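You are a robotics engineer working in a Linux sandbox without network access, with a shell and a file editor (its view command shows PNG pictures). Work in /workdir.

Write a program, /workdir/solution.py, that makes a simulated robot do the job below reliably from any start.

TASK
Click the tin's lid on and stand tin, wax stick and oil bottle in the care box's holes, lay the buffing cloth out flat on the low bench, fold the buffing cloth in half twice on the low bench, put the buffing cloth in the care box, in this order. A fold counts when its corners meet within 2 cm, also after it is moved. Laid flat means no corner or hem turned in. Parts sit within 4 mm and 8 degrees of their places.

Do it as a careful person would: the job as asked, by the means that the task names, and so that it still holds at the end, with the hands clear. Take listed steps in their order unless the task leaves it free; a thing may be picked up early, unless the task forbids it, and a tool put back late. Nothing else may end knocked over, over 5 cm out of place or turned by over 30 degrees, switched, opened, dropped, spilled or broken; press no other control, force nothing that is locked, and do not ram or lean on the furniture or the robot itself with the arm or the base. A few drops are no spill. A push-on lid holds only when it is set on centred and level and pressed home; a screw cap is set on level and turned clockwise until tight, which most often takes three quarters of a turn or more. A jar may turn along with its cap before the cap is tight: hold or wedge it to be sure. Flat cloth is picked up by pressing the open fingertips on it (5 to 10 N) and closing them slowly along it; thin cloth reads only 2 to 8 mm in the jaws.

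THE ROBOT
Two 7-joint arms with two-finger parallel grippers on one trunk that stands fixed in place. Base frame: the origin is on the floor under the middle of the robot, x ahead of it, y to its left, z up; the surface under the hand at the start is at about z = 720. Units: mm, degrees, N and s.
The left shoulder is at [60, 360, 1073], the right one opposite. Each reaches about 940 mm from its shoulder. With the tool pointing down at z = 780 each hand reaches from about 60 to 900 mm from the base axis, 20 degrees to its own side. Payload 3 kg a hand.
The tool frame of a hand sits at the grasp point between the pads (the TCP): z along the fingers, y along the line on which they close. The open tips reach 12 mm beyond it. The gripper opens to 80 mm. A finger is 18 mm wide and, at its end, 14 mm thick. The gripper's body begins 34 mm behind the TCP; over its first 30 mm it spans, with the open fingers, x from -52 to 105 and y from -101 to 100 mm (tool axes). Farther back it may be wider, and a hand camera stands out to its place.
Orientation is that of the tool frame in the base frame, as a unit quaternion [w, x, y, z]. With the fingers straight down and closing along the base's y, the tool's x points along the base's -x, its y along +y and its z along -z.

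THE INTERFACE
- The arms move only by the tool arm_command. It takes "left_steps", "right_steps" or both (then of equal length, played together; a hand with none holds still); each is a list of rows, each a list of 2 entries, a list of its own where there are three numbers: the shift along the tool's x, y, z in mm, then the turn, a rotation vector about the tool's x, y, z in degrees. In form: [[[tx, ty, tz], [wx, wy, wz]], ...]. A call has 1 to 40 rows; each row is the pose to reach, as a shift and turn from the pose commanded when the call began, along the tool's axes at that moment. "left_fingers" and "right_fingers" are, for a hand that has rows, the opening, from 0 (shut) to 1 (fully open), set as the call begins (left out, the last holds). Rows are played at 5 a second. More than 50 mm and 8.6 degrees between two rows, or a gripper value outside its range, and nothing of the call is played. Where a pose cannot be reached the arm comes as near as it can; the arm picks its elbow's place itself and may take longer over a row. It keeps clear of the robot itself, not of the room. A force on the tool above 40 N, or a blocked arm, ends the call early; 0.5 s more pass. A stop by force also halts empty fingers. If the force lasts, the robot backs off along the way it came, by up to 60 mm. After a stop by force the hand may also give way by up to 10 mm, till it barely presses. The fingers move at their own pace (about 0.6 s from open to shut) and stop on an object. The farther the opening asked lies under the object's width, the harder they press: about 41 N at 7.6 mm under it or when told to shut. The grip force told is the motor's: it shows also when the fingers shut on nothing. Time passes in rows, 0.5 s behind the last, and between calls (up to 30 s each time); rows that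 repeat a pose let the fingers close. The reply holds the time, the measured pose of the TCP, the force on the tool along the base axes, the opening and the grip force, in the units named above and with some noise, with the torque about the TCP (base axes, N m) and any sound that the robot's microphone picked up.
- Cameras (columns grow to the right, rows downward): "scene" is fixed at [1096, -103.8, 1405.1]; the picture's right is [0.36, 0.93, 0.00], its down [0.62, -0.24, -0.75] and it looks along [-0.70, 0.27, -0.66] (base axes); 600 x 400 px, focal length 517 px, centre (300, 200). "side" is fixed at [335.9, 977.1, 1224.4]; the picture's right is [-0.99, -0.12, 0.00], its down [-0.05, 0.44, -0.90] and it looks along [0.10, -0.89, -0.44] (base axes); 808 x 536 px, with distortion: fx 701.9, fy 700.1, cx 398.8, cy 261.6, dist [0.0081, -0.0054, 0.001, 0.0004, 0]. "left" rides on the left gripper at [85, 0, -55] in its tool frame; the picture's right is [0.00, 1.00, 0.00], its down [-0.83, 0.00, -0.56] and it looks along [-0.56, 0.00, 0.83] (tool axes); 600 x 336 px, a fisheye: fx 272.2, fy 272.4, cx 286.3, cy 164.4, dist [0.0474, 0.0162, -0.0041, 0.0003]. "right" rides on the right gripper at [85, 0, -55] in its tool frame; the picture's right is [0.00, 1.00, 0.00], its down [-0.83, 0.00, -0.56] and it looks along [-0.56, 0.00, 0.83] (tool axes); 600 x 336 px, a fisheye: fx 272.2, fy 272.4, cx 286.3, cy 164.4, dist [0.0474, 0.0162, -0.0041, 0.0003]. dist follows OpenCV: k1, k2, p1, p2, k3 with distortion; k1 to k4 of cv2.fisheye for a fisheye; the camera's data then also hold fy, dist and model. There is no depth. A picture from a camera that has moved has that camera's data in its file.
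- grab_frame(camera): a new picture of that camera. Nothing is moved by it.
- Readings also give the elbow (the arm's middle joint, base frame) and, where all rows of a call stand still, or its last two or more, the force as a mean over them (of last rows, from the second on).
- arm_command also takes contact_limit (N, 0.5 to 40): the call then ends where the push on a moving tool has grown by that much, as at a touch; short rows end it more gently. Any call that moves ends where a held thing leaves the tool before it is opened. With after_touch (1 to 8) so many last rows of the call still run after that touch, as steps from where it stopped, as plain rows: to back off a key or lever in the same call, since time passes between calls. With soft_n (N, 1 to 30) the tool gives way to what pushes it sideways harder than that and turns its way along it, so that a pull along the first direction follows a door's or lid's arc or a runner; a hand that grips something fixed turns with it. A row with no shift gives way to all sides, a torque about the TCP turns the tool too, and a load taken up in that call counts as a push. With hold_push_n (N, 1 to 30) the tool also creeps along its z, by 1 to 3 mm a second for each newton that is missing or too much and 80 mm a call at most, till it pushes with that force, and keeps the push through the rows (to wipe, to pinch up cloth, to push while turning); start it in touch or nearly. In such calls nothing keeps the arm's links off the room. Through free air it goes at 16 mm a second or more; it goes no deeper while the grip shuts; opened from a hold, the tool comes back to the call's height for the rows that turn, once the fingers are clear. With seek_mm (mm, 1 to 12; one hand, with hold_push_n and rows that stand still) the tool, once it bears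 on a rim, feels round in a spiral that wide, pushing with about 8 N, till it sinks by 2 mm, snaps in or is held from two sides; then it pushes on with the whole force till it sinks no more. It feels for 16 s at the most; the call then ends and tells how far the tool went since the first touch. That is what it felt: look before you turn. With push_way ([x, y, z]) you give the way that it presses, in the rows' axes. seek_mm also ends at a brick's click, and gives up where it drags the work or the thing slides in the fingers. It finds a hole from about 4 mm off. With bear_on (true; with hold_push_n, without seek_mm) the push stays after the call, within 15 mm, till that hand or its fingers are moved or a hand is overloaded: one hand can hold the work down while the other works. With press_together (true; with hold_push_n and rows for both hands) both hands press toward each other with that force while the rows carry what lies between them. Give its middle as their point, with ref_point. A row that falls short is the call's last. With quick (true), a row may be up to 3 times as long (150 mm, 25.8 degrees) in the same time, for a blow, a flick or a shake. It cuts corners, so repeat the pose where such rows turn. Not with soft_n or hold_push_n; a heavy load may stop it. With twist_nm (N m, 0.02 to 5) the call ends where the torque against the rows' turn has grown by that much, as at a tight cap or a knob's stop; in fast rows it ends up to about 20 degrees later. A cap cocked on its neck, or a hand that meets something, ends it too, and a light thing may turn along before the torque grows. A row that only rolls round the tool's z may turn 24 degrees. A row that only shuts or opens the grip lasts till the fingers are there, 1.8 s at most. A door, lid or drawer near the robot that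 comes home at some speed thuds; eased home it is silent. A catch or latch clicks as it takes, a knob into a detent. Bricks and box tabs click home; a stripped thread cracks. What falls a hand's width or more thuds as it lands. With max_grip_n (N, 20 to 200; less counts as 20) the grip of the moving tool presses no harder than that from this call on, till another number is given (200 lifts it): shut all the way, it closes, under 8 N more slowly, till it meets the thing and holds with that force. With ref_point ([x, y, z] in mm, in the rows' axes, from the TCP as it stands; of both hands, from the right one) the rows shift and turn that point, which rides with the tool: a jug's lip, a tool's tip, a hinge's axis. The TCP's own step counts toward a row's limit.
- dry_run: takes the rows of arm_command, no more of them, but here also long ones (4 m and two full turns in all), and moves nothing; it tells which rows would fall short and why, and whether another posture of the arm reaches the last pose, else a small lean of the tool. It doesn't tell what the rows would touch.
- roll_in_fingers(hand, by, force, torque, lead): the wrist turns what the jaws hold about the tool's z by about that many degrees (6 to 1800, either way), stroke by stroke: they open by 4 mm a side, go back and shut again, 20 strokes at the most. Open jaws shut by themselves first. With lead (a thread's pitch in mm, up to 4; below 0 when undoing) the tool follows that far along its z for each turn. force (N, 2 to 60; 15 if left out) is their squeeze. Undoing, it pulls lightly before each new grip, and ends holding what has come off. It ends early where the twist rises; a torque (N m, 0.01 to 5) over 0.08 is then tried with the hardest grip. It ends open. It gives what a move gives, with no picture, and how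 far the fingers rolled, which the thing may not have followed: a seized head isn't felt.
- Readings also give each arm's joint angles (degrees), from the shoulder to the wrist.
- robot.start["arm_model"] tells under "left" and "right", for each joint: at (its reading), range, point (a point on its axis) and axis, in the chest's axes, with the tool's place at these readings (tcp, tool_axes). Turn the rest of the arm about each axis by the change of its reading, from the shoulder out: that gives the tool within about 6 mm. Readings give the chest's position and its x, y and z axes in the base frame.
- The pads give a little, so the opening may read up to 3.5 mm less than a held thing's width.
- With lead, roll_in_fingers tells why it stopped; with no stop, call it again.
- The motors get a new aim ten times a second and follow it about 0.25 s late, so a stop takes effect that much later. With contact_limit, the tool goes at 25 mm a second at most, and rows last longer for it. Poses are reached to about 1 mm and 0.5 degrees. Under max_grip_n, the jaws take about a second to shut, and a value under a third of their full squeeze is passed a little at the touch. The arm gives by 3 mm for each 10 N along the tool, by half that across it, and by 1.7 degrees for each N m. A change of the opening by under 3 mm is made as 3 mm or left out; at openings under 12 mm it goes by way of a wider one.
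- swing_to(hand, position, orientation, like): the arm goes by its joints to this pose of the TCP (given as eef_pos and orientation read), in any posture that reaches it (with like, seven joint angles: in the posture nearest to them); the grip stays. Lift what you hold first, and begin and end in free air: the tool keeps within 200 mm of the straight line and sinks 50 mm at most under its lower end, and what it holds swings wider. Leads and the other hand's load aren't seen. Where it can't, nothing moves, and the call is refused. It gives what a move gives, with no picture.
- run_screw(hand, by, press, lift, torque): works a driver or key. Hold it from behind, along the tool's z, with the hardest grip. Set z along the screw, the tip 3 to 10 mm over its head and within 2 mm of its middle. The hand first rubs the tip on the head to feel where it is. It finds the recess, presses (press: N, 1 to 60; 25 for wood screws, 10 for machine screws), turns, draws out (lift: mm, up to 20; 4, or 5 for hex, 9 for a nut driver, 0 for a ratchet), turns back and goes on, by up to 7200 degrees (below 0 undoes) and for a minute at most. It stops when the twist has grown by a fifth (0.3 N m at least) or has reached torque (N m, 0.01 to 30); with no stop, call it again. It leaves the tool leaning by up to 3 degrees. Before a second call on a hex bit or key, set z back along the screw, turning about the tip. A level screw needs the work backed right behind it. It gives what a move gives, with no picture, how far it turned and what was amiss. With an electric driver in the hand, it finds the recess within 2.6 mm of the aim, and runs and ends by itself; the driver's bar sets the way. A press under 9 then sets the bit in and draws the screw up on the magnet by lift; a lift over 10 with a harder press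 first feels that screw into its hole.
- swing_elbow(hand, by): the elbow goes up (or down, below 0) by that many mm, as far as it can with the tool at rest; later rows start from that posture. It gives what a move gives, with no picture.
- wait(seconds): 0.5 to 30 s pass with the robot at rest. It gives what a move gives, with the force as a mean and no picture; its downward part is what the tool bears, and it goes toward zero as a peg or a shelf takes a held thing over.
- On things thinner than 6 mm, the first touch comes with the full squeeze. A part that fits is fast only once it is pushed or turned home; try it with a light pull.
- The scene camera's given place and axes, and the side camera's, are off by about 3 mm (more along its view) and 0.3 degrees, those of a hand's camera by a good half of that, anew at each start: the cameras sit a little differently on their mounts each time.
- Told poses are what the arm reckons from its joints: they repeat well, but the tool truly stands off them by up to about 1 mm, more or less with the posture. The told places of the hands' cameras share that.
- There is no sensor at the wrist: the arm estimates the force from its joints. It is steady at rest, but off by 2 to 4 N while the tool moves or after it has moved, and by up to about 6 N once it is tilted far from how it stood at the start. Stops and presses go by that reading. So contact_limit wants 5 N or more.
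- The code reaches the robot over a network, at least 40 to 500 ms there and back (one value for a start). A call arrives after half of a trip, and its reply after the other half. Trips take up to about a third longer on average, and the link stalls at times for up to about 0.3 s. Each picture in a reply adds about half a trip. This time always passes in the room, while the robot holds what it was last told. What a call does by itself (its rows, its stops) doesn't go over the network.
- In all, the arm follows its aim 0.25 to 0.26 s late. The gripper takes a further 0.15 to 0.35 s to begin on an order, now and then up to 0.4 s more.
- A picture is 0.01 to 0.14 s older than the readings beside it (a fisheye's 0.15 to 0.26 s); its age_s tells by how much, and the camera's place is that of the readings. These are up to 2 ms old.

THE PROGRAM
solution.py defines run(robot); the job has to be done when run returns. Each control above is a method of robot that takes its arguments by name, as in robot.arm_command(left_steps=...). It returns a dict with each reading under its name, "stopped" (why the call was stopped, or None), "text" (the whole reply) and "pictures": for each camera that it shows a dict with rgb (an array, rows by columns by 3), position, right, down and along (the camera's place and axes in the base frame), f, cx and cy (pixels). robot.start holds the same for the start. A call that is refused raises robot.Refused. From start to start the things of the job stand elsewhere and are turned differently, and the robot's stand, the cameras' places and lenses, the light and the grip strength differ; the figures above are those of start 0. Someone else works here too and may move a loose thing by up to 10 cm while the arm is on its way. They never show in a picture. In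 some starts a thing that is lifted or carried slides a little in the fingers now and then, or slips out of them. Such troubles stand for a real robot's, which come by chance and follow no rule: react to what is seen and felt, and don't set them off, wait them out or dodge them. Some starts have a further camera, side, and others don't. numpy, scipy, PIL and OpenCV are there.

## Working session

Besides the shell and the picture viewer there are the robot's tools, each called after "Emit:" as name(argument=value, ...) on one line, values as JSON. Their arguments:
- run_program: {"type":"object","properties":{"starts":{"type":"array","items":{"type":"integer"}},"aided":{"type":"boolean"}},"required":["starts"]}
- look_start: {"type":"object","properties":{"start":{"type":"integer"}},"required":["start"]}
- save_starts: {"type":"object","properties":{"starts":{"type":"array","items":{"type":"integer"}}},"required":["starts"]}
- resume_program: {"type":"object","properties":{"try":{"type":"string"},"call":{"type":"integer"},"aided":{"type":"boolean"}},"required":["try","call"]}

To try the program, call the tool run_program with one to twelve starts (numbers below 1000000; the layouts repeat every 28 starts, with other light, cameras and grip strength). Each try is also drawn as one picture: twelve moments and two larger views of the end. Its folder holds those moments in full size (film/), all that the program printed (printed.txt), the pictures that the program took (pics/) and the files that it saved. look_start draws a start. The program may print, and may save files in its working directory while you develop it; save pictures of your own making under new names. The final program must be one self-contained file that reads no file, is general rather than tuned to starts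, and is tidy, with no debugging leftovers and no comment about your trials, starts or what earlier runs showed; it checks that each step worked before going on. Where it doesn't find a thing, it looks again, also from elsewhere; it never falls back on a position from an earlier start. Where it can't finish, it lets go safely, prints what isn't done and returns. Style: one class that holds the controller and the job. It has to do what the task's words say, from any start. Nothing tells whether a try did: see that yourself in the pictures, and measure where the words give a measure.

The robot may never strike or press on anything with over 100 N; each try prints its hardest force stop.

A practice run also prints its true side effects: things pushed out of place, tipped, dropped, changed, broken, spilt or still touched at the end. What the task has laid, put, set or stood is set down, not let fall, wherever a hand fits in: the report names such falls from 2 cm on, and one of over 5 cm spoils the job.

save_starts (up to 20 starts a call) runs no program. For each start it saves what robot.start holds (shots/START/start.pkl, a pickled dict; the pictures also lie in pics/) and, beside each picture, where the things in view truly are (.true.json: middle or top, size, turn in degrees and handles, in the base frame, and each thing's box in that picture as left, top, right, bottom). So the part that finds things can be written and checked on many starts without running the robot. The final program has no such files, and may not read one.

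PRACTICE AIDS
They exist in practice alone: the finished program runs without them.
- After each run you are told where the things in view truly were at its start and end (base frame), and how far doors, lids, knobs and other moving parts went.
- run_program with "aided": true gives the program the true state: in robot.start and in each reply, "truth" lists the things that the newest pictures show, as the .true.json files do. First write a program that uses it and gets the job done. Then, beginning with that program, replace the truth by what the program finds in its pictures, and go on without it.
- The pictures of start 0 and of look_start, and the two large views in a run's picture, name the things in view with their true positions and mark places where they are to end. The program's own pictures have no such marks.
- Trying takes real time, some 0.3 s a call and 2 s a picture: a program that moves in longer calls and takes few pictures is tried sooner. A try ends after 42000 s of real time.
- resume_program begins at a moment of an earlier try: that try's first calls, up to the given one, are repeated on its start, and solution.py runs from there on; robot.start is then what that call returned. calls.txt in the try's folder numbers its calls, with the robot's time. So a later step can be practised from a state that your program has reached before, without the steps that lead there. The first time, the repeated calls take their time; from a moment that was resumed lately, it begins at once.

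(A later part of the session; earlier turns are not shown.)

```bash
cd /workdir && cat src/h_cloth.py
```

```text
    # ---------------------------------------------------------------- handling the cloth

    def free_edge(self):
        """The y from which on the cloth lies well clear of the board."""
        return max(self.in_box(x, 270, 0)[1] for x in (-135, 135)) + 22

    def see_cloth(self):
        """The outline of the cloth, from high above it."""
        self.unwind('left')
        pictures = []
        for x, y in ((70, 410), (0, 50), (230, 200), (150, 650)):
            pictures.append(self.overlook(self.bench + (x, y, 0), 470))
            try:
                middle = cloth_outline(pictures, self.bench + (130, 350, 0), 600, 3).mean(0)
                break
            except RuntimeError:
                self.park('right')
        else:
            raise RuntimeError('the cloth was not found')
        if middle[1] < self.bench[1] + 330:
            self.park('right')
        middle[2] = terrain(self.box, middle) + 2
        pictures.append(self.overlook(middle - (0, 40, 0), 470))
        return cloth_outline(pictures, middle, 420, 1, middle[2])

    def holds_cloth(self, hand):
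        return 1 < self.opening(hand) < 25

    @staticmethod
    def reaching(hand, point, side, least=0):
        """A hand at a point with its camera to one side, leaning no more than its reach asks.
        Low down it leans only so that both fingertips stay level."""
        toward = azimuth(point[:2] - SHOULDER[hand]) + (180 if extension(hand, (point, tool(side))) < 400 else 0)
        level = side + 180 if least else toward + wrap(side - toward, 180)
        toward = level + wrap(toward - level) * np.clip((point[2] - 765) / 60, 0, 1)
        for lean in range(least, 25 if point[2] < 765 else 80, 2):
            pose = point, tool(side, lean, toward)
            if (228 if point[2] < RIM else 255) < extension(hand, pose) < 703:
                break
        return pose

    def line(self, right, span, along=90):
        """Both hands with the cloth between them, the left one so far from the right toward an azimuth."""
        return {'right': self.reaching('right', right, along + 180, 18 if span < 200 else 0),
                'left': self.reaching('left', right + span * heading(along), along)}

    def lifted(self, hands, by):
        return {hand: raised(self.aim[hand], by) for hand in hands}

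    def press_on(self, poses, width, push=8):
        """Sets the fingertips on the cloth, and presses lightly."""
        self.move({hand: raised(pose, 42) for hand, pose in poses.items()},
                  {hand: raised(pose, 3) for hand, pose in poses.items()}, step=30, fingers=dict.fromkeys(poses, width))
        self.stay(poses, 6, hold_push_n=push)

    def pinch(self, poses, width, push=8):
        """Presses the open fingertips on the cloth and shuts them; gives the hands that then hold nothing."""
        self.press_on(poses, width, push)
        if self.stay(poses, 2, 0, hold_push_n=push):
            self.stay(poses, 2, 0, hold_push_n=push)
        self.move(self.lifted(poses, 18), step=9, fingers=dict.fromkeys(poses, 0))
        log('    pinched', width, [self.opening(hand) for hand in poses])  #D
        return [hand for hand in poses if not self.holds_cloth(hand)]

    def let_go(self, hands, width, press=False):
        """Opens the fingers and lifts them off. If they press meanwhile, they spread the pleat that they held."""
        if press:
            self.stay(hands, 4, hold_push_n=6)
        try:
            self.stay(hands, 2, width)
        except RuntimeError:
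            self.move(self.lifted(hands, 8))
            self.stay(hands, 2, width)
        self.move(self.lifted(hands, 70), step=20)

    def hem_pose(self, hand, hem, along, inset, z, layers=1):
        """A hand's pose so far along a hem and inside it. The hem is given by the way into the cloth across it,
        the way along it, and one end or both: from that end, or from the middle."""
        inward, onward, ends = hem
        point = np.mean(ends, 0) + along * onward + inset * inward
        point[1] = max(point[1], self.free_edge() - 8)
        return self.reaching(hand, at(point, z), azimuth(-inward), 18 if layers > 1 and hand == 'right' else 0)

    def look_at_hems(self, hems, layers=1):
        """Hovers over the hems, and corrects their ends."""
        self.move({hand: raised(self.hem_pose(hand, hem, 25 * (len(hem[2]) == 1), INSET + 6, BENCH, layers), 108)
                   for hand, hem in hems.items()}, rest=2, fingers=dict.fromkeys(hems, 60))
        self.raise_elbows()
        for hand, (inward, onward, ends) in hems.items():
            picture = self.picture(hand)
            for k, end in enumerate(ends):
                ends[k] = corner(cloth_outline([picture], end, 75, 1), azimuth((2 * k - 1) * onward - inward)).point
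                if np.linalg.norm(ends[k] - end) > 45:
                    raise RuntimeError('the cloth is no longer in its place')

    def take_hems(self, hems, along=PLEAT / 2 + 8, width=PLEAT, layers=1):
        """Pinches hems, closing along them. Several plies are taken at the very edge, so that they cannot fan out."""
        insets = dict.fromkeys(hems, INSET) if layers == 1 else {'left': DEV.inset, 'right': 9}
        for deeper in (0, 4, 8):
            self.look_at_hems(hems, layers)
            grips = {hand: self.hem_pose(hand, hem, along, insets[hand] + deeper, BENCH + 12 + 2 * layers, layers)
                     for hand, hem in hems.items()}
            missed = self.pinch(grips, width, 8 if layers == 1 else DEV.push)
            for hand in hems if layers > 1 else ():  #D
                self.picture(hand)  #D
            hems = {hand: hems[hand] for hand in missed}
            if not hems:
                return
            self.let_go(hems, width)
        raise RuntimeError('the cloth cannot be pinched')

    @staticmethod
    def side_hems(corners):
        across = unit(corners[1] - corners[0] + (corners[2] - corners[3] if len(corners) > 2 else 0))
        onward = np.cross(across, UP)
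        return {'right': (across, onward, list(corners[::3])), 'left': (-across, onward, list(corners[1:3]))}

    def take_sides(self, corners, *how):
        """Both hands pinch the cloth's sides: next to the near corners, or in the middle if all four are given.
        Tells how far apart they hold it, and toward which azimuth."""
        self.take_hems(self.side_hems(corners), *how)
        tips = {hand: position + 6 * axes[:, 2] for hand, (position, axes) in self.aim.items()}
        return np.linalg.norm(tips['left'] - tips['right']), azimuth(tips['left'] - tips['right'])

    def lay(self, end, way, path, span, along=90, first=()):
        """Lets the hanging cloth down so that it trails flat behind the hands, which go toward an azimuth
        till the right one is at the given end."""
        legs = []
        for above, before in path:
            point = end + above * UP - before * heading(way)
            inward = heading(way) * np.sign((SHOULDER['right'] - point[:2]) @ heading(way)[:2])
            reach = np.interp(point[2], (760, 850, 950), (835, 885, 912))
            back = next((d for d in range(0, 400, 3)
                         if np.linalg.norm((point + d * inward)[:2] - SHOULDER['right']) < reach), 0)
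            legs.append(self.line(point + back * inward, span, along))
        self.raise_elbows(['left'])
        self.move(*first, legs[0], step=35, rest=2)
        if not all(self.holds_cloth(hand) for hand in SHOULDER):
            raise RuntimeError('the cloth has slipped out')
        self.raise_elbows()
        self.move(*legs[1:], step=25)

    def farthest(self, reach):
        """The right hand's greatest x along the free edge."""
        return SHOULDER['right'][0] + np.sqrt(max(reach ** 2 - (self.free_edge() + INSET - SHOULDER['right'][1]) ** 2, 0))

    def withdraw_right(self):
        position, axes = self.aim['right']
        apart = self.reaching('right', at(position - (0, 40, 0), max(position[2], 900)), azimuth(axes[:, 0]))
        away = at((430, min(self.bench[1] - 20, position[1])), 1020)
        left, turned = self.aim['left']
        aside = max(300 - np.linalg.norm((left - position)[:2]), 0) * unit(at(left - position, 0))
        self.move({'right': self.reaching('right', at(position, max(position[2], 890)), azimuth(axes[:, 0])),
                   'left': (at(left + aside, max(left[2], 890)), turned)}, {'right': apart}, {'right': (away, tool(260))})
        self.unwind('right')

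    def trail_cloth(self, hand):
        """Lays the cloth down trailing from one hand; tells where to take it up again."""
        other = 'left' if hand == 'right' else 'right'
        position = self.aim[hand][0]
        self.move({hand: self.reaching(hand, at(position, max(position[2], 980)), azimuth(self.aim[hand][1][:, 0])),
                   other: self.aim[other]}, fingers={other: 80})
        self.raise_elbows()
        if hand == 'right':
            self.move({'left': (at(SHOULDER['left'] + (400, 330), 1150), tool(120))})
        else:
            self.withdraw_right()
        y = self.free_edge() + (40 if hand == 'right' else 170)
        near, far = self.near_end(400)[0], self.farthest(880) - 30
        self.move(*({hand: self.reaching(hand, at((x, y), z), 270 if hand == 'right' else 90)}
                    for x, z in ((far - 60, 1170), (far, 1080), (near + 60, 920), (near, BENCH + 40))), step=35)
        self.let_go([hand], 60)
        return at((near, y), BENCH) + 140 * heading(35)

    def drop_cloth(self):
        """After a step with the cloth has failed: lays down what is held of it, and frees the hands.
        May tell where to take it up again."""
        handle = None
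        try:
            self.stay(SHOULDER, 2)
            hand = next((hand for hand in ('right', 'left') if self.holds_cloth(hand)), None)
            if hand and max(position[2] for position, _ in self.aim.values()) > RIM + 20:
                handle = self.trail_cloth(hand)
            elif min(position[2] for position, _ in self.aim.values()) < RIM + 20:
                self.let_go(list(SHOULDER), 24)
            self.withdraw_right()
        except RuntimeError as error:
            log('ERROR (drop)', error)  #D
            self.free_hands()
        return handle

    def free_hands(self):
        """Lowers what is held, lets go and parks both arms, whatever has gone wrong."""
        for hand in SHOULDER:
            if self.holds_cloth(hand) and self.aim[hand][0][2] > RIM + 20:
                self.attempt(self.move, {hand: (at(self.aim[hand][0], RIM), self.aim[hand][1])}, contact_limit=8)
            self.attempt(self.stay, [hand], 2, 60)
        for hand in ('right', 'left') * 2:
            self.attempt(self.park, hand)

    # ---------------------------------------------------------------- laying the cloth flat

    def hang_up(self, outline, handle, width):
        """The left hand takes the cloth by its edge, as near to a point as it can, and holds it up."""
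        poses = []
        if outline[:, 1].min() < self.bench[1] + 200:
            self.park('right')
        for end in sorted(outline[::12], key=lambda point: np.linalg.norm((point - handle)[:2])):
            near = outline[np.linalg.norm(outline - end, axis=1) < 25]
            inward = np.cross(at(np.linalg.svd(near[:, :2] - near[:, :2].mean(0))[2][0], 0), UP)
            if cv2.pointPolygonTest(outline[:, :2].astype(np.float32), (end + 10 * inward)[:2].tolist(), False) < 0:
                inward = -inward
            point = at(end + 18 * inward, terrain(self.box, end + 18 * inward) + 15)
            x, y, _ = point - self.bench
            if x > -160 and y < 690 and 330 < np.linalg.norm(point[:2] - SHOULDER['left']) < 770:
                poses.append((point, tool(120 + wrap(azimuth(inward) - 120, 180))))
        pose = next(filter(None, (self.choose('left', None, poses[k:k + 4], 50, poses[k][0][2] - 15)
                                  for k in range(0, len(poses), 4))), None)
        if pose is None:
            raise RuntimeError('the left hand cannot get at the cloth')
        log('    handle', handle[:2].round(), 'taken', pose[0][:2].round())  #D
        self.move({'left': (at(pose[0], 900), pose[1])})
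        if self.pinch({'left': pose}, width):
            raise RuntimeError('the cloth was missed')
        top = at((480, 350), 1400)
        self.move({'left': raised(self.aim['left'], 150)},
                  {'left': (top, tool(90)), 'right': self.facing(at(top, 1080), 370)}, rest=2, fingers={'right': 80})
        self.raise_elbows(['left'])

    @staticmethod
    def facing(point, distance):
        """The pose from which the right camera looks level at a point, toward the left."""
        axes = tool(275, 56, 95)
        return point - axes @ (distance * CAMERA_ALONG + CAMERA_AT), axes

    def catch_lowest_corner(self):
        """The right hand takes the lowest tip of the hanging cloth, which is a corner; tells how low it hung."""
        top, picture = self.aim['left'][0], self.picture('right')
        sight = lowest_sight(picture)
        tip = picture['position'] + sight * np.linalg.norm((top - picture['position'])[:2]) / np.linalg.norm(sight[:2])
        lift = np.clip(985 - tip[2], -120, 60)
        tip = tip + lift * UP
        self.move({'left': raised(self.aim['left'], lift), 'right': self.facing(tip, 250)}, rest=2)
        for _ in range(3):
            pictures = [self.look('right', self.facing(tip + (x, 0, 0), 250)) for x in (0, -90, 90)]
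            origins, sights = np.array([p['position'] for p in pictures]), np.array([lowest_sight(p) for p in pictures])
            tip, miss = meeting(origins, sights)
            tip[2] = (origins + sights * np.einsum('ij,ij->i', tip - origins, sights)[:, None])[:, 2].min()
            log('    tip', tip.round(), 'miss %.1f' % miss, dev_tip(tip))  #D
            if np.linalg.norm((tip - top)[:2]) > 160 or tip[2] < 900:
                break
            grip, axes = tip + 13 * UP + 3 * heading(90), tool(270, 90, 90)
            self.move({'right': (grip - 110 * heading(90), axes)}, {'right': (grip, axes)}, step=30)
            self.stay(['right'], 3, 0)
            if self.holds_cloth('right'):
                return np.linalg.norm(self.aim['left'][0] - grip)
            self.move({'right': (grip - 130 * heading(90), axes)}, fingers={'right': 80})
        raise RuntimeError('the lowest corner of the cloth was not caught')

    def near_end(self, hang):
        """Where the right hand ends when it lays cloth toward the robot: as far out as its reach allows."""
        x = np.clip(self.farthest(912) - hang - 45, self.bench[0] - 135, 480)
        return np.array([x, self.free_edge() + INSET, BENCH + 17])

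    def take_next_corner(self, length):
        """Lays the cloth down between both hands, so that a second corner points outward, and takes that."""
        span = length - 15
        along = 90 - np.degrees(np.arccos(min(375 / span, 1)))
        self.lay(self.near_end(330) + 25 * UP, 180, taut(300, 370), span, along)
        self.let_go(['left'], 80)
        held = at(self.aim['right'][0], BENCH + 2)
        middle = held + 200 * heading(along) + 200 * heading(along - 90)
        outline = cloth_outline([self.look('left', self.viewpoint(middle, 420, 90, 20))], middle, 300, 2)
        apex = corner(outline, along - 110)
        log('    apex', apex.point.round(), 'from held %.0f' % np.linalg.norm(held - apex.point), 'length %.0f' % length)  #D
        if not (190 if apex.clean else 220) < np.linalg.norm(held - apex.point) < 390:
            raise RuntimeError('no neighbouring corner came out')
        hem = unit(held - apex.point)
        self.take_hems({'left': (hem, np.cross(hem, UP), [apex.point])})

    def lay_outward(self):
        """Stretches the held hem and lets the cloth down away from the robot, so that its free corners lie near.
        The far part is left folded back widely, because a wide flap falls open again and a narrow one does not."""
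        y = self.free_edge() + INSET + 6
        span = np.clip(np.linalg.norm(self.aim['left'][0] - self.aim['right'][0]) - 15, 240, 285)
        self.move(self.lifted(SHOULDER, 50), self.line(at((460, y), 850), span), step=35)
        self.raise_elbows(['left'])
        self.move(self.line(at((460, y), BENCH + 362), span), step=35, rest=1)
        self.move({'left': (self.aim['left'][0] + (0, 340 - span, 0), self.aim['left'][1])}, step=5, contact_limit=5)
        span = self.aim['left'][0][1] - self.aim['right'][0][1] - 10
        log('    span %.0f' % span)  #D
        self.lay(np.array([np.clip(self.farthest(835), self.bench[0] + 110, 695), y, BENCH + 37]), 0, taut(315, 290), span)
        self.let_go(list(SHOULDER), 60)

    def lay_inward(self):
        """Lets the cloth down toward the robot, so that it lies flat but for the held hem."""
        hang, span = CLOTH - PLEAT - 8, CLOTH - 2 * INSET + 2
        self.lay(self.near_end(hang), 180, taut(hang, hang + 45), span, first=[self.lifted(SHOULDER, 90)])
        self.let_go(list(SHOULDER), PLEAT, press=True)

    def smooth(self, corners):
        """Presses on the near corners and draws them out, which pulls the ridges out of the cloth."""
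        hems = self.side_hems(corners[:2])
        self.look_at_hems(hems)
        poses = {hand: self.hem_pose(hand, hem, 14, 13, BENCH + 14) for hand, hem in hems.items()}
        point = poses['left'][0]
        if np.linalg.norm(point[:2] - SHOULDER['left']) < 490:
            poses['left'] = point + UP, tool(90, 14, azimuth(point[:2] - SHOULDER['left']))
        self.stay(SHOULDER, 2, 0)
        self.press_on(poses, 0)
        room = min(self.aim[hand][0][0] for hand in SHOULDER) - self.bench[0] + 180
        pull = np.clip(CLOTH + 8 - sides(corners)[1::2].min(), 0, max(room, 10))
        out = (CLOTH - np.linalg.norm(hems['left'][2][0] - hems['right'][2][0])) / 2 + 4
        log('    smooth pull %.0f out %.0f' % (pull, out))  #D
        self.move({hand: (self.aim[hand][0] - pull * onward - out * inward, self.aim[hand][1])
                   for hand, (inward, onward, _) in hems.items()}, step=6, rest=1, hold_push_n=6)
        self.move(self.lifted(SHOULDER, 15), step=15)
        self.let_go(list(SHOULDER), 30)

    def flatten(self, handle):
        """Lays the cloth flat, and gives its corners. Each round improves on the last, or begins anew by hanging it up."""
        done = []
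        while self.reading['clock'] < PATIENCE:
            outline = self.see_cloth()
            corners, stray = quad(outline)
            shortest, share = sides(corners).min(), area(outline) / CLOTH ** 2
            log('  sheet area %.2f' % share, sides(corners).round(), 'stray %.0f' % stray, done[-1:], dev_cloth())  #D
            smoothed = done[-3:].count('smooth')
            if shortest > (343 if smoothed < 2 else 337) and stray < 8:
                return corners
            DEV.enough()  #D
            right, left = corner(outline, 225), corner(outline, 135)
            near = left.point - right.point
            width = np.linalg.norm(near) * (share > 0.5 and abs(azimuth(near) - 90) < 25)
            try:
                if shortest > 290 and stray < 25 and smoothed < 3 and done[-1:] != ['out']:
                    done.append('smooth')
                    self.smooth(corners)
                elif done[-1:] == ['out'] and right.clean and left.clean and 334 < width < 364:
                    self.take_sides([right.point, left.point])
                    done.append('in')
                    self.lay_inward()
                elif 235 < width < 375 and done.count('out') < 3 + done.count('in') // 2:
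                    self.take_sides([right.point, left.point])
                    done.append('out')
                    self.lay_outward()
                else:
                    folded = share < 0.35 and shortest > 140 and stray < 22
                    if folded:
                        handle = corners[2] + 110 * unit(corners[3] - corners[2])
                    elif done:
                        handle = left.point - 140 * unit(near) if left.clean else right.point + 140 * unit(near)
                    done = []
                    self.hang_up(outline, outline.mean(0) if handle is None else handle, 30 if folded else DEV.first)
                    self.take_next_corner(self.catch_lowest_corner())
                    self.lay_outward()
                    done = ['out']
                self.withdraw_right()
            except RuntimeError as error:
                log('ERROR', error)  #D
                handle = self.drop_cloth()
                done = done + ['out'] * (done[-1:] == ['out']) if handle is None else []
        raise RuntimeError('the cloth does not come to lie flat')

    # ---------------------------------------------------------------- folding the cloth and putting it in

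    def tip_over(self, way):
        """Opens the fingers on the standing crease, and sweeps it over toward an azimuth."""
        self.stay(SHOULDER, 2, 24)
        self.move(*({hand: (position + far * heading(way) + high * UP, axes) for hand, (position, axes) in self.aim.items()}
                    for far, high in ((10, 10), (32, 12))), step=8)
        self.move(self.lifted(SHOULDER, 60), step=20)
        self.withdraw_right()

    def see_folded(self, middle, length, hand='left'):
        """The corners of the folded cloth, which has to be of the given length and half its own width."""
        side = 90 if hand == 'left' else 270
        picture = self.overlook(middle - 30 * heading(side), 240 + length / 2, side, hand)
        corners, stray = quad(cloth_outline([picture], middle, 320, 1, middle[2]))
        log('  == folded', length, sides(corners).round(), 'stray %.0f' % stray, dev_cloth())  #D
        if abs(sides(corners) - (CLOTH / 2, length) * 2).max() > 28 or stray > 25:
            raise RuntimeError('the cloth is not folded evenly')
        return corners

    def see_quartered(self, middle, hand='left'):
        """The corners of the cloth folded in four; its own corners, which lie far left, have to meet."""
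        corners = self.see_folded(middle, CLOTH / 2, hand)
        picture = self.overlook(corners[2], 200, 90 if hand == 'left' else 270, hand)
        outline = cloth_outline([picture], corners[2], 70, 0.5, middle[2])
        spread = corner_spread(outline, azimuth(corners[2] - corners[0]))
        log('  == spread %.1f' % spread, dev_rel())  #D
        if spread > DEV.spread:
            raise RuntimeError('the corners of the cloth do not meet')
        return corners

    def fold_once(self, corners):
        """Lifts the flat cloth by its middle line, and lays it down doubled, lengthwise away from the robot."""
        span, along = CLOTH - 2 * INSET + 2, self.take_sides(corners, -1.5)[1]
        middle = (self.aim['left'][0] + self.aim['right'][0]) / 2
        first = [self.line(at(middle - span / 2 * heading(a), z), span, a)
                 for a, z in ((along, 830), (along, 935), (60, 935), (30, 935))]
        end = np.array([360, self.free_edge() + 26, BENCH + 21])
        self.lay(end, 270, taut(155, 200), span, 0, first)
        self.tip_over(270)
        return self.see_folded(at(end + (span / 2, 68, 0), BENCH + 3), CLOTH)

    def fold_again(self, corners):
        """Lifts the halved cloth by its middle, and lays it down with the new crease toward the robot."""
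        span, along = self.take_sides(corners, 2, DEV.w2, 2)
        log('    fold grip', dev_rel())  #D
        first = [self.line(at(self.aim['right'][0], z), span, along) for z in (830, 945)]
        end = np.array([np.clip(self.farthest(890) - 175, 440, 520), self.free_edge() + INSET, BENCH + 25])
        self.lay(end, 180, STEEP * (1, 1.06), span, first=first)
        self.tip_over(180)
        return self.see_quartered(at(end + (68, span / 2, 0), BENCH + 4))

    def put_in_box(self, corners):
        """Takes the folded cloth by its last crease, and lets it down flat into the box."""
        self.find_box()
        self.unwind('left')
        self.move({'left': self.reaching('left', at(corners[1], 950), 90), 'right': (at((430, self.bench[1] - 20), 1020), tool(260))})
        span, along = self.take_sides(corners[:2], DEV.w3 / 2 - 4, DEV.w3, 4)
        log('    spine grip', dev_rel())  #D
        end, yaw = self.in_box(-77, -42 - span / 2, FLOOR + 25), azimuth(self.box.axes[:, 0])
        first = [self.line(at(self.aim['right'][0] + (x, 0, 0), z), span, along) for x, z in ((40, 830), (60, 1025))]
        first.append(self.line(at(end + STEEP[0, 1] * heading(yaw), 1025), span, yaw + 90))
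        self.lay(end, yaw + 180, STEEP, span, yaw + 90, first)
        self.let_go(list(SHOULDER), 22)
        self.move(self.lifted(SHOULDER, 70))
        self.move({'left': (at((500, self.bench[1] + 450), 1050), tool(110))})
        self.unwind('right')
        self.see_quartered(self.in_box(0, -39, FLOOR + 4), 'right')

    def pack_cloth(self):
        """Lays the cloth flat, folds it twice and puts it in; begins anew if one of these did not come out right."""
        handle = None
        while True:
            try:
                corners = self.flatten(handle)
                log('  == flat'); DEV.vary()  #D
                return self.put_in_box(self.fold_again(self.fold_once(corners)))
            except RuntimeError as error:
                log('ERROR', error)  #D
                handle = self.drop_cloth()
                if self.reading['clock'] > PATIENCE:
                    raise
```

```bash
cd /workdir && cat src/a_head.py src/e_sheet.py src/f_ctl.py src/i_job.py src/z_dev.py; cat dev/story.sh; dev/build.sh dev/c5.py; wc -l solution.py
```

```text
"""Packs a wood care box: lid on the tin; tin, wax stick and oil bottle into their holes;
the buffing cloth laid flat, folded twice and put in. Units: mm, degrees, N; base frame."""
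from functools import lru_cache
from types import SimpleNamespace

import cv2
import numpy as np
from scipy.optimize import minimize
from scipy.spatial.transform import Rotation

UP = np.array([0.0, 0.0, 1.0])
SHOULDER = {'left': np.array([60.0, 360.0]), 'right': np.array([60.0, -360.0])}
CAMERA_AT = np.array([85.0, 0.0, -55.0])
CAMERA_ALONG = np.array([-0.5616, 0.0, 0.8275])

# Heights of the bench, the board and the parts of the box.
BENCH, BOARD, FLOOR, INSERT, RIM = 720.0, 737.0, 743.0, 761.0, 777.0

# Holes in the box's own frame: x, y and half the width.
HOLES = {'tin': (-65.5, 116.0, 27.8), 'stick': (9.8, 116.0, 11.3), 'bottle': (72.0, 116.0, 19.4)}

# Outlines from the middle of the foot to the middle of the top: radius, height and colour up to there.
PROFILES = {
    'lid': [(27.5, 0, 'green'), (27.5, 11, 'green'), (0, 12, 'green')],
    'bottle': [(18, 0, 'glass'), (18, 18, 'glass'), (18, 53, 'grey'), (18, 65, 'glass'), (15, 72, 'glass'),
               (9.5, 77, 'glass'), (9.5, 92, 'cap'), (0, 92, 'cap')],
    'open tin': [(26, 0, 'mirror'), (26, 3, 'grey'), (26, 22, 'green'), (26, 34, 'grey'), (24, 34, 'grey'),
                 (0, 34, 'polish')],
    'tin': [(26, 0, 'mirror'), (26, 3, 'grey'), (26, 22, 'green'), (26, 26, 'grey'), (27.5, 26, 'green'),
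            (27.5, 37, 'green'), (0, 38, 'green')],
    'stick': [(10, 0, 'wax'), (10, 23, 'wax'), (10, 50, 'grey'), (10, 57, 'wax'), (7.5, 62, 'wax'), (0, 62, 'wax')],
}
TELLTALES = {'lid': ('green',), 'bottle': ('glass',), 'open tin': ('polish', 'green'), 'tin': ('green',),
             'stick': ('wax',)}

# How high over a thing's foot the grasp point goes.
GRIP_HEIGHT = {'lid': 15, 'bottle': 65, 'open tin': 26, 'tin': 41, 'stick': 54}

# Side of the square cloth, how far inside a hem the middle of a pinching finger goes, and how much a pinch gathers.
CLOTH, INSET, PLEAT = 350.0, 14.0, 40.0

# The way down for a cloth folded in four, steep so that its plies land together: height over the end, distance to it.
STEEP = np.array([(166, 165), (143, 147), (127, 108), (81, 80), (31, 35), (11, 5), (0, 0)], float)

# After so many seconds the cloth is not begun anew.
PATIENCE = 4200


def largest_patch(mask):
    """The pixels (column, row) round the largest patch of a mask."""
    mask = cv2.morphologyEx(mask.astype(np.uint8), cv2.MORPH_OPEN, np.ones((3, 3), np.uint8))
    contours = cv2.findContours(mask, cv2.RETR_EXTERNAL, cv2.CHAIN_APPROX_NONE)[0]
    contour = max(contours, key=cv2.contourArea, default=None)
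    if contour is None or cv2.contourArea(contour) < 300:
        raise RuntimeError('the cloth is not to be seen')
    return contour[:, 0]


def cloth_outline(pictures, middle, reach, step, z=BENCH + 2):
    """The outline of the cloth on a level plane, within some reach of a point. Later pictures count for more."""
    plane = grid(middle[:2] - reach, middle[:2] + reach, z, step)
    votes = sum(3 ** k * sample(evidence(picture, 'cloth'), project(picture, plane)) for k, picture in enumerate(pictures))
    columns, rows = largest_patch(votes > 0).T
    return plane[rows, columns]


def area(outline):
    return cv2.contourArea(outline[:, :2].astype(np.float32))


def corner(outline, toward):
    """The point of an outline that sticks out most toward an azimuth, and whether it is a clean right angle."""
    around = np.roll(outline, -np.argmax(outline @ heading(toward)), 0)
    tip, hems, offsets = around[0], [], []
    for side in (around, around[::-1]):
        distance = np.linalg.norm(side - tip, axis=1)
        points = side[np.argmax(distance > 10):np.argmax(distance > 55)]
        if len(points) < 5:
            return SimpleNamespace(point=tip, clean=False)
        hem = unit(points[-3:].mean(0) - points[:3].mean(0))
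        hems.append(hem)
        offsets.append(abs(np.cross(points - tip, hem)[:, 2]).max())
    log('    corner', tip[:2].round(), 'angle %.0f' % np.degrees(np.arccos(hems[0] @ hems[1])), np.round(offsets, 1))  #D
    return SimpleNamespace(point=tip, clean=abs(hems[0] @ hems[1]) < 0.3 and max(offsets) < 7)


def corner_spread(outline, toward):
    """How far apart the corners of the plies lie; they make steps where the outline sticks out toward an azimuth."""
    tip = outline[np.argmax(outline @ heading(toward))]
    near = outline[np.linalg.norm(outline - tip, axis=1) < 45]
    first, last = (near[np.argmax(near @ heading(toward + side))] for side in (-31, 31))
    return np.linalg.norm(first - last)


def quad(outline):
    """The four corners of a sheet (near right, near left, far left, far right), and how far its hems stray."""
    yaw = wrap(cv2.minAreaRect(outline[:, :2].astype(np.float32))[2], 90)
    corners = np.array([outline[np.argmax(outline @ heading(yaw + side))] for side in (225, 135, 45, 315)])
    polygon = corners[:, :2].astype(np.float32)
    return corners, max(abs(cv2.pointPolygonTest(polygon, (float(x), float(y)), True)) for x, y, _ in outline[::3])


def sides(corners):
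    """Lengths of the near, left, far and right sides."""
    return np.linalg.norm(np.roll(corners, -1, 0) - corners, axis=1)


def taut(hang, travel):
    """The way down that keeps a hanging cloth taut, level at first and steep at last: height over the end, distance to it."""
    return [(t * (hang + 15), t * t * travel) for t in np.linspace(1, 0, 7)]


def lowest_sight(picture):
    """The line of sight to the lowest tip of the hanging cloth."""
    pixels = largest_patch(evidence(picture, 'cloth') > 0)
    matrix = np.array([[picture['f'], 0, picture['cx']], [0, picture['fy'], picture['cy']], [0, 0, 1]])
    flat = cv2.fisheye.undistortPoints(pixels[None].astype(float), matrix, np.array(picture['dist'], float))[0]
    sights = flat @ np.array([picture['right'], picture['down']]) + picture['along']
    return unit(sights[np.argmin(sights[:, 2] / np.hypot(sights[:, 0], sights[:, 1]))])


def meeting(origins, sights):
    """The point nearest to some lines, and how far it is off them."""
    across = np.eye(3) - np.einsum('ij,ik->ijk', sights, sights)
    point = np.linalg.solve(across.sum(0), np.einsum('ijk,ik->j', across, origins))
    return point, np.linalg.norm(np.einsum('ijk,ik->ij', across, point - origins), axis=1).max()


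class CareBoxJob:
    """The controller of both arms, and the job."""

    def __init__(self, robot):
        self.robot = robot
        self.reading = robot.start
        self.aim = {hand: self.pose(hand) for hand in SHOULDER}
        self.white = {hand: bench_tint(robot.start['pictures'][hand]) for hand in SHOULDER}
        self.camera_error = {hand: np.zeros(2) for hand in SHOULDER}
        self.box = None
        self.bench = None
        self.things = {}
        self.load = None
        self.sounds = ''
        self.lid_on = False

    # ---------------------------------------------------------------- arms and cameras

    @staticmethod
    def attempt(step, *arguments, **options):
        """Does a step if it can; tells whether it could."""
        try:
            step(*arguments, **options)
        except RuntimeError as error:
            log('ERROR (attempt)', step.__name__, error)  #D
            return False
        return True

    def pose(self, hand):
        w, x, y, z = self.reading[hand + '_orientation']
        return np.array(self.reading[hand + '_eef_pos'], float), Rotation.from_quat([x, y, z, w]).as_matrix()

    def opening(self, hand):
        return self.reading[hand + '_opening']

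    def rows(self, hand, path):
        position, axes = self.aim[hand]
        return [[((p - position) @ axes).tolist(), Rotation.from_matrix(axes.T @ a).as_rotvec(degrees=True).tolist()]
                for p, a in path]

    def play(self, paths, fingers=None, **options):
        """Plays a list of poses for each hand; tells whether a touch ended it. Any other stop is an error."""
        feeling = 'contact_limit' in options or 'hold_push_n' in options
        for first in range(0, len(next(iter(paths.values()))), 40):
            call = {hand + '_steps': self.rows(hand, path[first:first + 40]) for hand, path in paths.items()}
            call.update({hand + '_fingers': width / 80 for hand, width in (fingers or {}).items()})
            self.reading = self.robot.arm_command(**call, **options)
            self.sounds += str(self.reading.get('heard') or '')
            stopped, short = self.reading['stopped'], any('out of reach' in key for key in self.reading)
            dev_call(self, paths, first, options)  #D
            for hand, path in paths.items():
                (position, axes), (goal, goal_axes) = self.pose(hand), path[first:first + 40][-1]
                if stopped or feeling or np.linalg.norm(position - goal) > 2:
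                    self.aim[hand] = position, axes
                else:
                    self.aim[hand] = goal, goal_axes
            if stopped and 'left the tool' in stopped:
                self.load = None
            elif stopped and feeling:
                return True
            if stopped or short:
                raise RuntimeError(stopped or 'an arm fell short')
        return False

    def move(self, *legs, step=45, pace=8, rest=0, fingers=None, **options):
        """Goes straight through the legs, each of which gives a pose for one hand or both."""
        paths = {hand: [self.aim[hand]] for leg in legs for hand in leg}
        for leg in legs:
            ends = {hand: leg.get(hand, path[-1]) for hand, path in paths.items()}
            count = max(rows_needed(hand, paths[hand][-1], end, step, pace) for hand, end in ends.items())
            for hand, end in ends.items():
                paths[hand] += between(hand, paths[hand][-1], end, count)
        return self.play({hand: path[1:] + path[-1:] * rest for hand, path in paths.items()}, fingers, **options)

    def stay(self, hands, rows, width=None, **options):
        fingers = None if width is None else {hand: width for hand in hands}
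        return self.play({hand: [self.aim[hand]] * rows for hand in hands}, fingers, **options)

    def settle(self, hand, pose, **options):
        """Moves to a pose in free air and takes out what the arm misses it by."""
        self.move({hand: pose}, rest=2, **options)
        if np.linalg.norm(self.pose(hand)[0] - pose[0]) > 0.4:
            self.aim[hand] = self.pose(hand)
            self.move({hand: pose}, rest=1)

    def swing(self, hand, pose):
        """Goes through free air to a pose, and arrives with the elbow up."""
        reach = azimuth(pose[0][:2] - SHOULDER[hand])
        roll = twist(hand, *pose)[1] - 180 - reach
        sign = 1 if hand == 'right' else -1
        x, y, z, w = Rotation.from_matrix(pose[1]).as_quat().tolist()
        try:
            self.reading = self.robot.swing_to(hand=hand, position=pose[0].tolist(), orientation=[w, x, y, z],
                                               like=[float(sign * reach), 20, 0, 110, 0, 60, float(-sign * roll)])
        except self.robot.Refused as refusal:
            raise RuntimeError(str(refusal)) from refusal
        dev_call(self, {hand: [pose]}, 0, {'swing': 1})  #D
        self.aim[hand] = self.pose(hand)
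        if self.reading['stopped']:
            raise RuntimeError(self.reading['stopped'])

    def can_follow(self, hand, poses):
        if not all(at_ease(hand, pose) for pose in poses):
            return False
        path = [self.aim[hand]]
        for pose in poses:
            path += between(hand, path[-1], pose, min(rows_needed(hand, path[-1], pose, 200, 40), 39 // len(poses)))
        reply = self.robot.dry_run(**{hand + '_steps': self.rows(hand, path[1:])})
        dev_dry(self, hand, poses, reply)  #D
        return not any('fall short' in key for key in reply)

    def picture(self, hand):
        reply = self.robot.grab_frame(camera=hand)
        picture = dict(reply['pictures'][hand])
        across, down = self.camera_error[hand]
        picture['position'] = picture['position'] + across * picture['right'] + down * picture['down']
        dev_picture(self, hand, picture, reply)  #D
        load = self.load if self.load and self.load.hand == hand else None
        return prepare(picture, self.white[hand], self.pose(hand), self.opening(hand), load)

    @staticmethod
    def viewpoint(target, distance, side=180, slant=0):
        """The pose from which a hand's camera looks at a point from above, or by a slant from its own side."""
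        axes = tool(side, 34 - slant)
        return target - axes @ (distance * CAMERA_ALONG + CAMERA_AT), axes

    def look(self, hand, pose):
        self.move({hand: pose}, rest=2, fingers=None if self.load else {hand: 80})
        return self.picture(hand)

    def overlook(self, target, distance, side=90, hand='left'):
        """A picture of a point from as nearly above as the arm allows."""
        poses = [self.viewpoint(target, distance, side, slant) for slant in range(0, 60, 5)]
        picture = self.look(hand, next((pose for pose in poses if extension(hand, pose) < 680), poses[-1]))
        self.raise_elbows([hand])
        return picture

    def rise(self, hand, z):
        position, axes = self.aim[hand]
        if position[2] < z - 1:
            away = position[:2] - SHOULDER[hand]
            clear = SHOULDER[hand] + unit(away) * np.clip(np.linalg.norm(away), 400, 720)
            self.move({hand: (at(position, min(z, max(position[2], 830))), axes)}, {hand: (at(clear, z), axes)})

    def park(self, hand):
        place = at(SHOULDER[hand] + (440, 0), 1100)
        if np.linalg.norm(self.aim[hand][0] - place) > 10:
            if not self.attempt(self.rise, hand, 950) and self.aim[hand][0][2] < 880:
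                self.move({hand: raised(self.aim[hand], 890 - self.aim[hand][0][2])})
            self.swing(hand, (place, tool(180)))

    def unwind(self, hand):
        """Brings an arm whose elbow has wandered back into a plain posture."""
        joints = self.reading[hand + '_joint angles']
        if max(abs(joints[2]), abs(joints[4])) > 25:
            self.rise(hand, 950)
            position, axes = self.aim[hand]
            away = SHOULDER[hand] + 540 * unit(position[:2] - SHOULDER[hand])
            self.swing(hand, (at(away, 1000), tool(150 if hand == 'left' else 260)))

    def raise_elbows(self, hands=tuple(SHOULDER)):
        """Lifts an elbow that has wandered sideways, with the tool at rest."""
        for hand in hands:
            joints = self.reading[hand + '_joint angles']
            if abs(joints[1]) > 12 and abs(joints[2]) > 30:
                try:
                    self.reading = self.robot.swing_elbow(hand=hand, by=200)
                except self.robot.Refused:
                    continue
                dev_call(self, {hand: [self.aim[hand]]}, 0, {'elbow': 1})  #D
                self.aim[hand] = self.pose(hand)

    # ---------------------------------------------------------------- the job

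    def take_stock(self):
        """Looks where the box stands, and if that is news, where the things are."""
        if self.find_box():
            names = ['tin'] if self.lid_on else ['lid', 'open tin']
            self.survey([name for name in names + ['stick', 'bottle'] if not (self.load and self.load.name == name)
                         and not (name in self.things and self.in_hole(name, self.things[name]))])

    def recover(self):
        """After a step with the small things has failed: sets down what is still held, and frees the hands."""
        self.stay(SHOULDER, 3)
        if self.load and self.opening(self.load.hand) < 8:
            self.load = None
        for hand in SHOULDER:
            holds = self.load and self.load.hand == hand
            self.move({hand: raised(self.aim[hand], max(900 - self.aim[hand][0][2], 0))},
                      fingers=None if holds else {hand: 80})
        if self.load and (self.load.hand == 'right' or self.load.name == 'lid'):
            self.put_aside()
        self.take_stock()
        if self.load:
            self.put_aside()

    def persist(self, step, *arguments, tries=4):
        for _ in range(tries - 1):
            try:
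                return step(*arguments)
            except RuntimeError as error:
                log('ERROR', error)  #D
                self.attempt(self.recover)
        return step(*arguments)


import pickle, time, traceback
DEV = SimpleNamespace(n=0, truth=None, t=time.time())
TRUE = {'open tin': 'polish tin', 'tin': 'polish tin', 'lid': 'polish lid', 'stick': 'wax stick', 'bottle': 'oil bottle', 'cloth': 'buffing cloth', 'box': 'care box'}
def log(*a):
    with open('log.txt', 'a') as f: print(*a, file=f)
def true(name):
    for t in DEV.truth or []:
        if t['name'] == TRUE[name] and 'centre' in t: return t
def dev_call(job, paths, first, options):
    DEV.n += 1; r = job.reading; DEV.truth = r.get('truth')
    known = ('eef_pos', 'orientation', 'force', 'torque', 'opening', 'angles', 'elbow', 'chest', 'clock', 'text', 'pictures', 'truth', 'stopped', 'joints allow', 'stops so far')
    extra = {k: v for k, v in r.items() if not any(w in k for w in known)}
    for h, p in paths.items():
        pm, rm = job.pose(h); g = p[first:first + 40][-1]
        log(f'  #{DEV.n} {h[0]} t={r["clock"]} rt={time.time()-DEV.t:.0f} n={len(p)} {",".join(k[:6] for k in options)} at {pm.round()} err {(pm-g[0]).round(1)} {angle_between(rm, g[1]):.1f} F {np.round(r[h+"_contact_force"])} op {r[h+"_opening"]} J {np.round(r[h+"_joint angles"]).astype(int).tolist()} {r["stopped"] or ""} {extra or ""}')
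def dev_dry(job, hand, poses, reply):
    DEV.n += 1
    bad = [v for k, v in reply.items() if 'fall short' in k]
    if bad: log(f'  #{DEV.n} dry {hand} {poses[-1][0].round()} side {twist(hand, *poses[-1])[1]:.0f} FAIL', str(bad)[:140])
def dev_picture(job, hand, picture, reply):
    DEV.n += 1; DEV.truth = reply.get('truth')
    import inspect
    note = [f.function for f in inspect.stack()[2:5] if f.function not in ('look', '<listcomp>')][0]
    log(f'  #{DEV.n} picture {hand} {note}', ' '.join(f"{k[0]}{np.array(true(k)['centre']).astype(int).tolist()}/{true(k)['tilt']}" for k in ('tin', 'lid', 'stick', 'bottle') if true(k)) if not getattr(DEV, 'cloth', 0) else '')
    if getattr(DEV, 'cloth', 0) and true('cloth'): t = true('cloth'); log('     cloth', np.array(t['own_corners']).astype(int).tolist(), 'top', t['top_z'], 'open', t['lies_open'])
    pickle.dump({'pic': picture, 'truth': DEV.truth, 'white': job.white[hand], 'load': job.load and dict(vars(job.load)), 'last': {k: v for k, v in job.reading.items() if k not in ('pictures', 'text', 'arm_model')}}, open(f'p{DEV.n:03d}_{note}.pkl', 'wb'))
def dev_thing(job, name, pose, note):
    t = true(name)
    if pose is None: return log('   ', note, name, 'None')
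    log('   ', note, name, pose.middle.round(1), 'tilt %.0f az %.0f match %.2f' % (tilt(pose), azimuth(pose.axes[:, 2 if tilt(pose) > 1 else 0]), pose.match), t and f"err {(pose.middle - t['centre']).round(1)} true tilt {t['tilt']}")
def dev_cloth():
    t = true('cloth')
    if not t: return ''
    K = np.array(t['own_corners'], float)
    return 'TRUE open %.2f top %.0f sides %s diag %s z %s' % (t['lies_open'], t['top_z'], sides(K).round().astype(int).tolist(), np.linalg.norm(K[:2] - K[2:], axis=1).round().astype(int).tolist(), (K[:, 2] - 720).astype(int).tolist())
def dev_rel():
    t = true('cloth')
    if not t: return 'unseen'
    K = np.array(t['own_corners'], float); o = np.argsort(K[:, 2], kind='stable')
    return 'TRUE spread %.0f / %.0f' % tuple(max(np.linalg.norm((a - b)[:n]) for a in K for b in K) for n in (2, 3)) + ' %s top %d' % ((K - (*K[0, :2], 720)).round().astype(int).tolist(), t['top_z'])
def dev_tip(tip):
    t = true('cloth')
    if not t: return ''
    K = np.array(t['own_corners'], float); d = K - tip
    return 'true %s z %s' % (d[np.argmin(np.linalg.norm(d, axis=1))].round().astype(int).tolist(), np.sort(d[:, 2]).astype(int).tolist())
#!/bin/bash
for d in "$@"; do echo "== $d $(head -1 $d/log.txt | cut -c9-)"; grep -E "sheet|ERROR|apex|FATAL|  == " $d/log.txt | sed -e 's/TRUE open/T/' -e 's/  sheet area/ s/' -e 's/ top [0-9]*//' -e 's/ diag.*\] z/ z/' | cut -c1-140; done
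1564 solution.py
```

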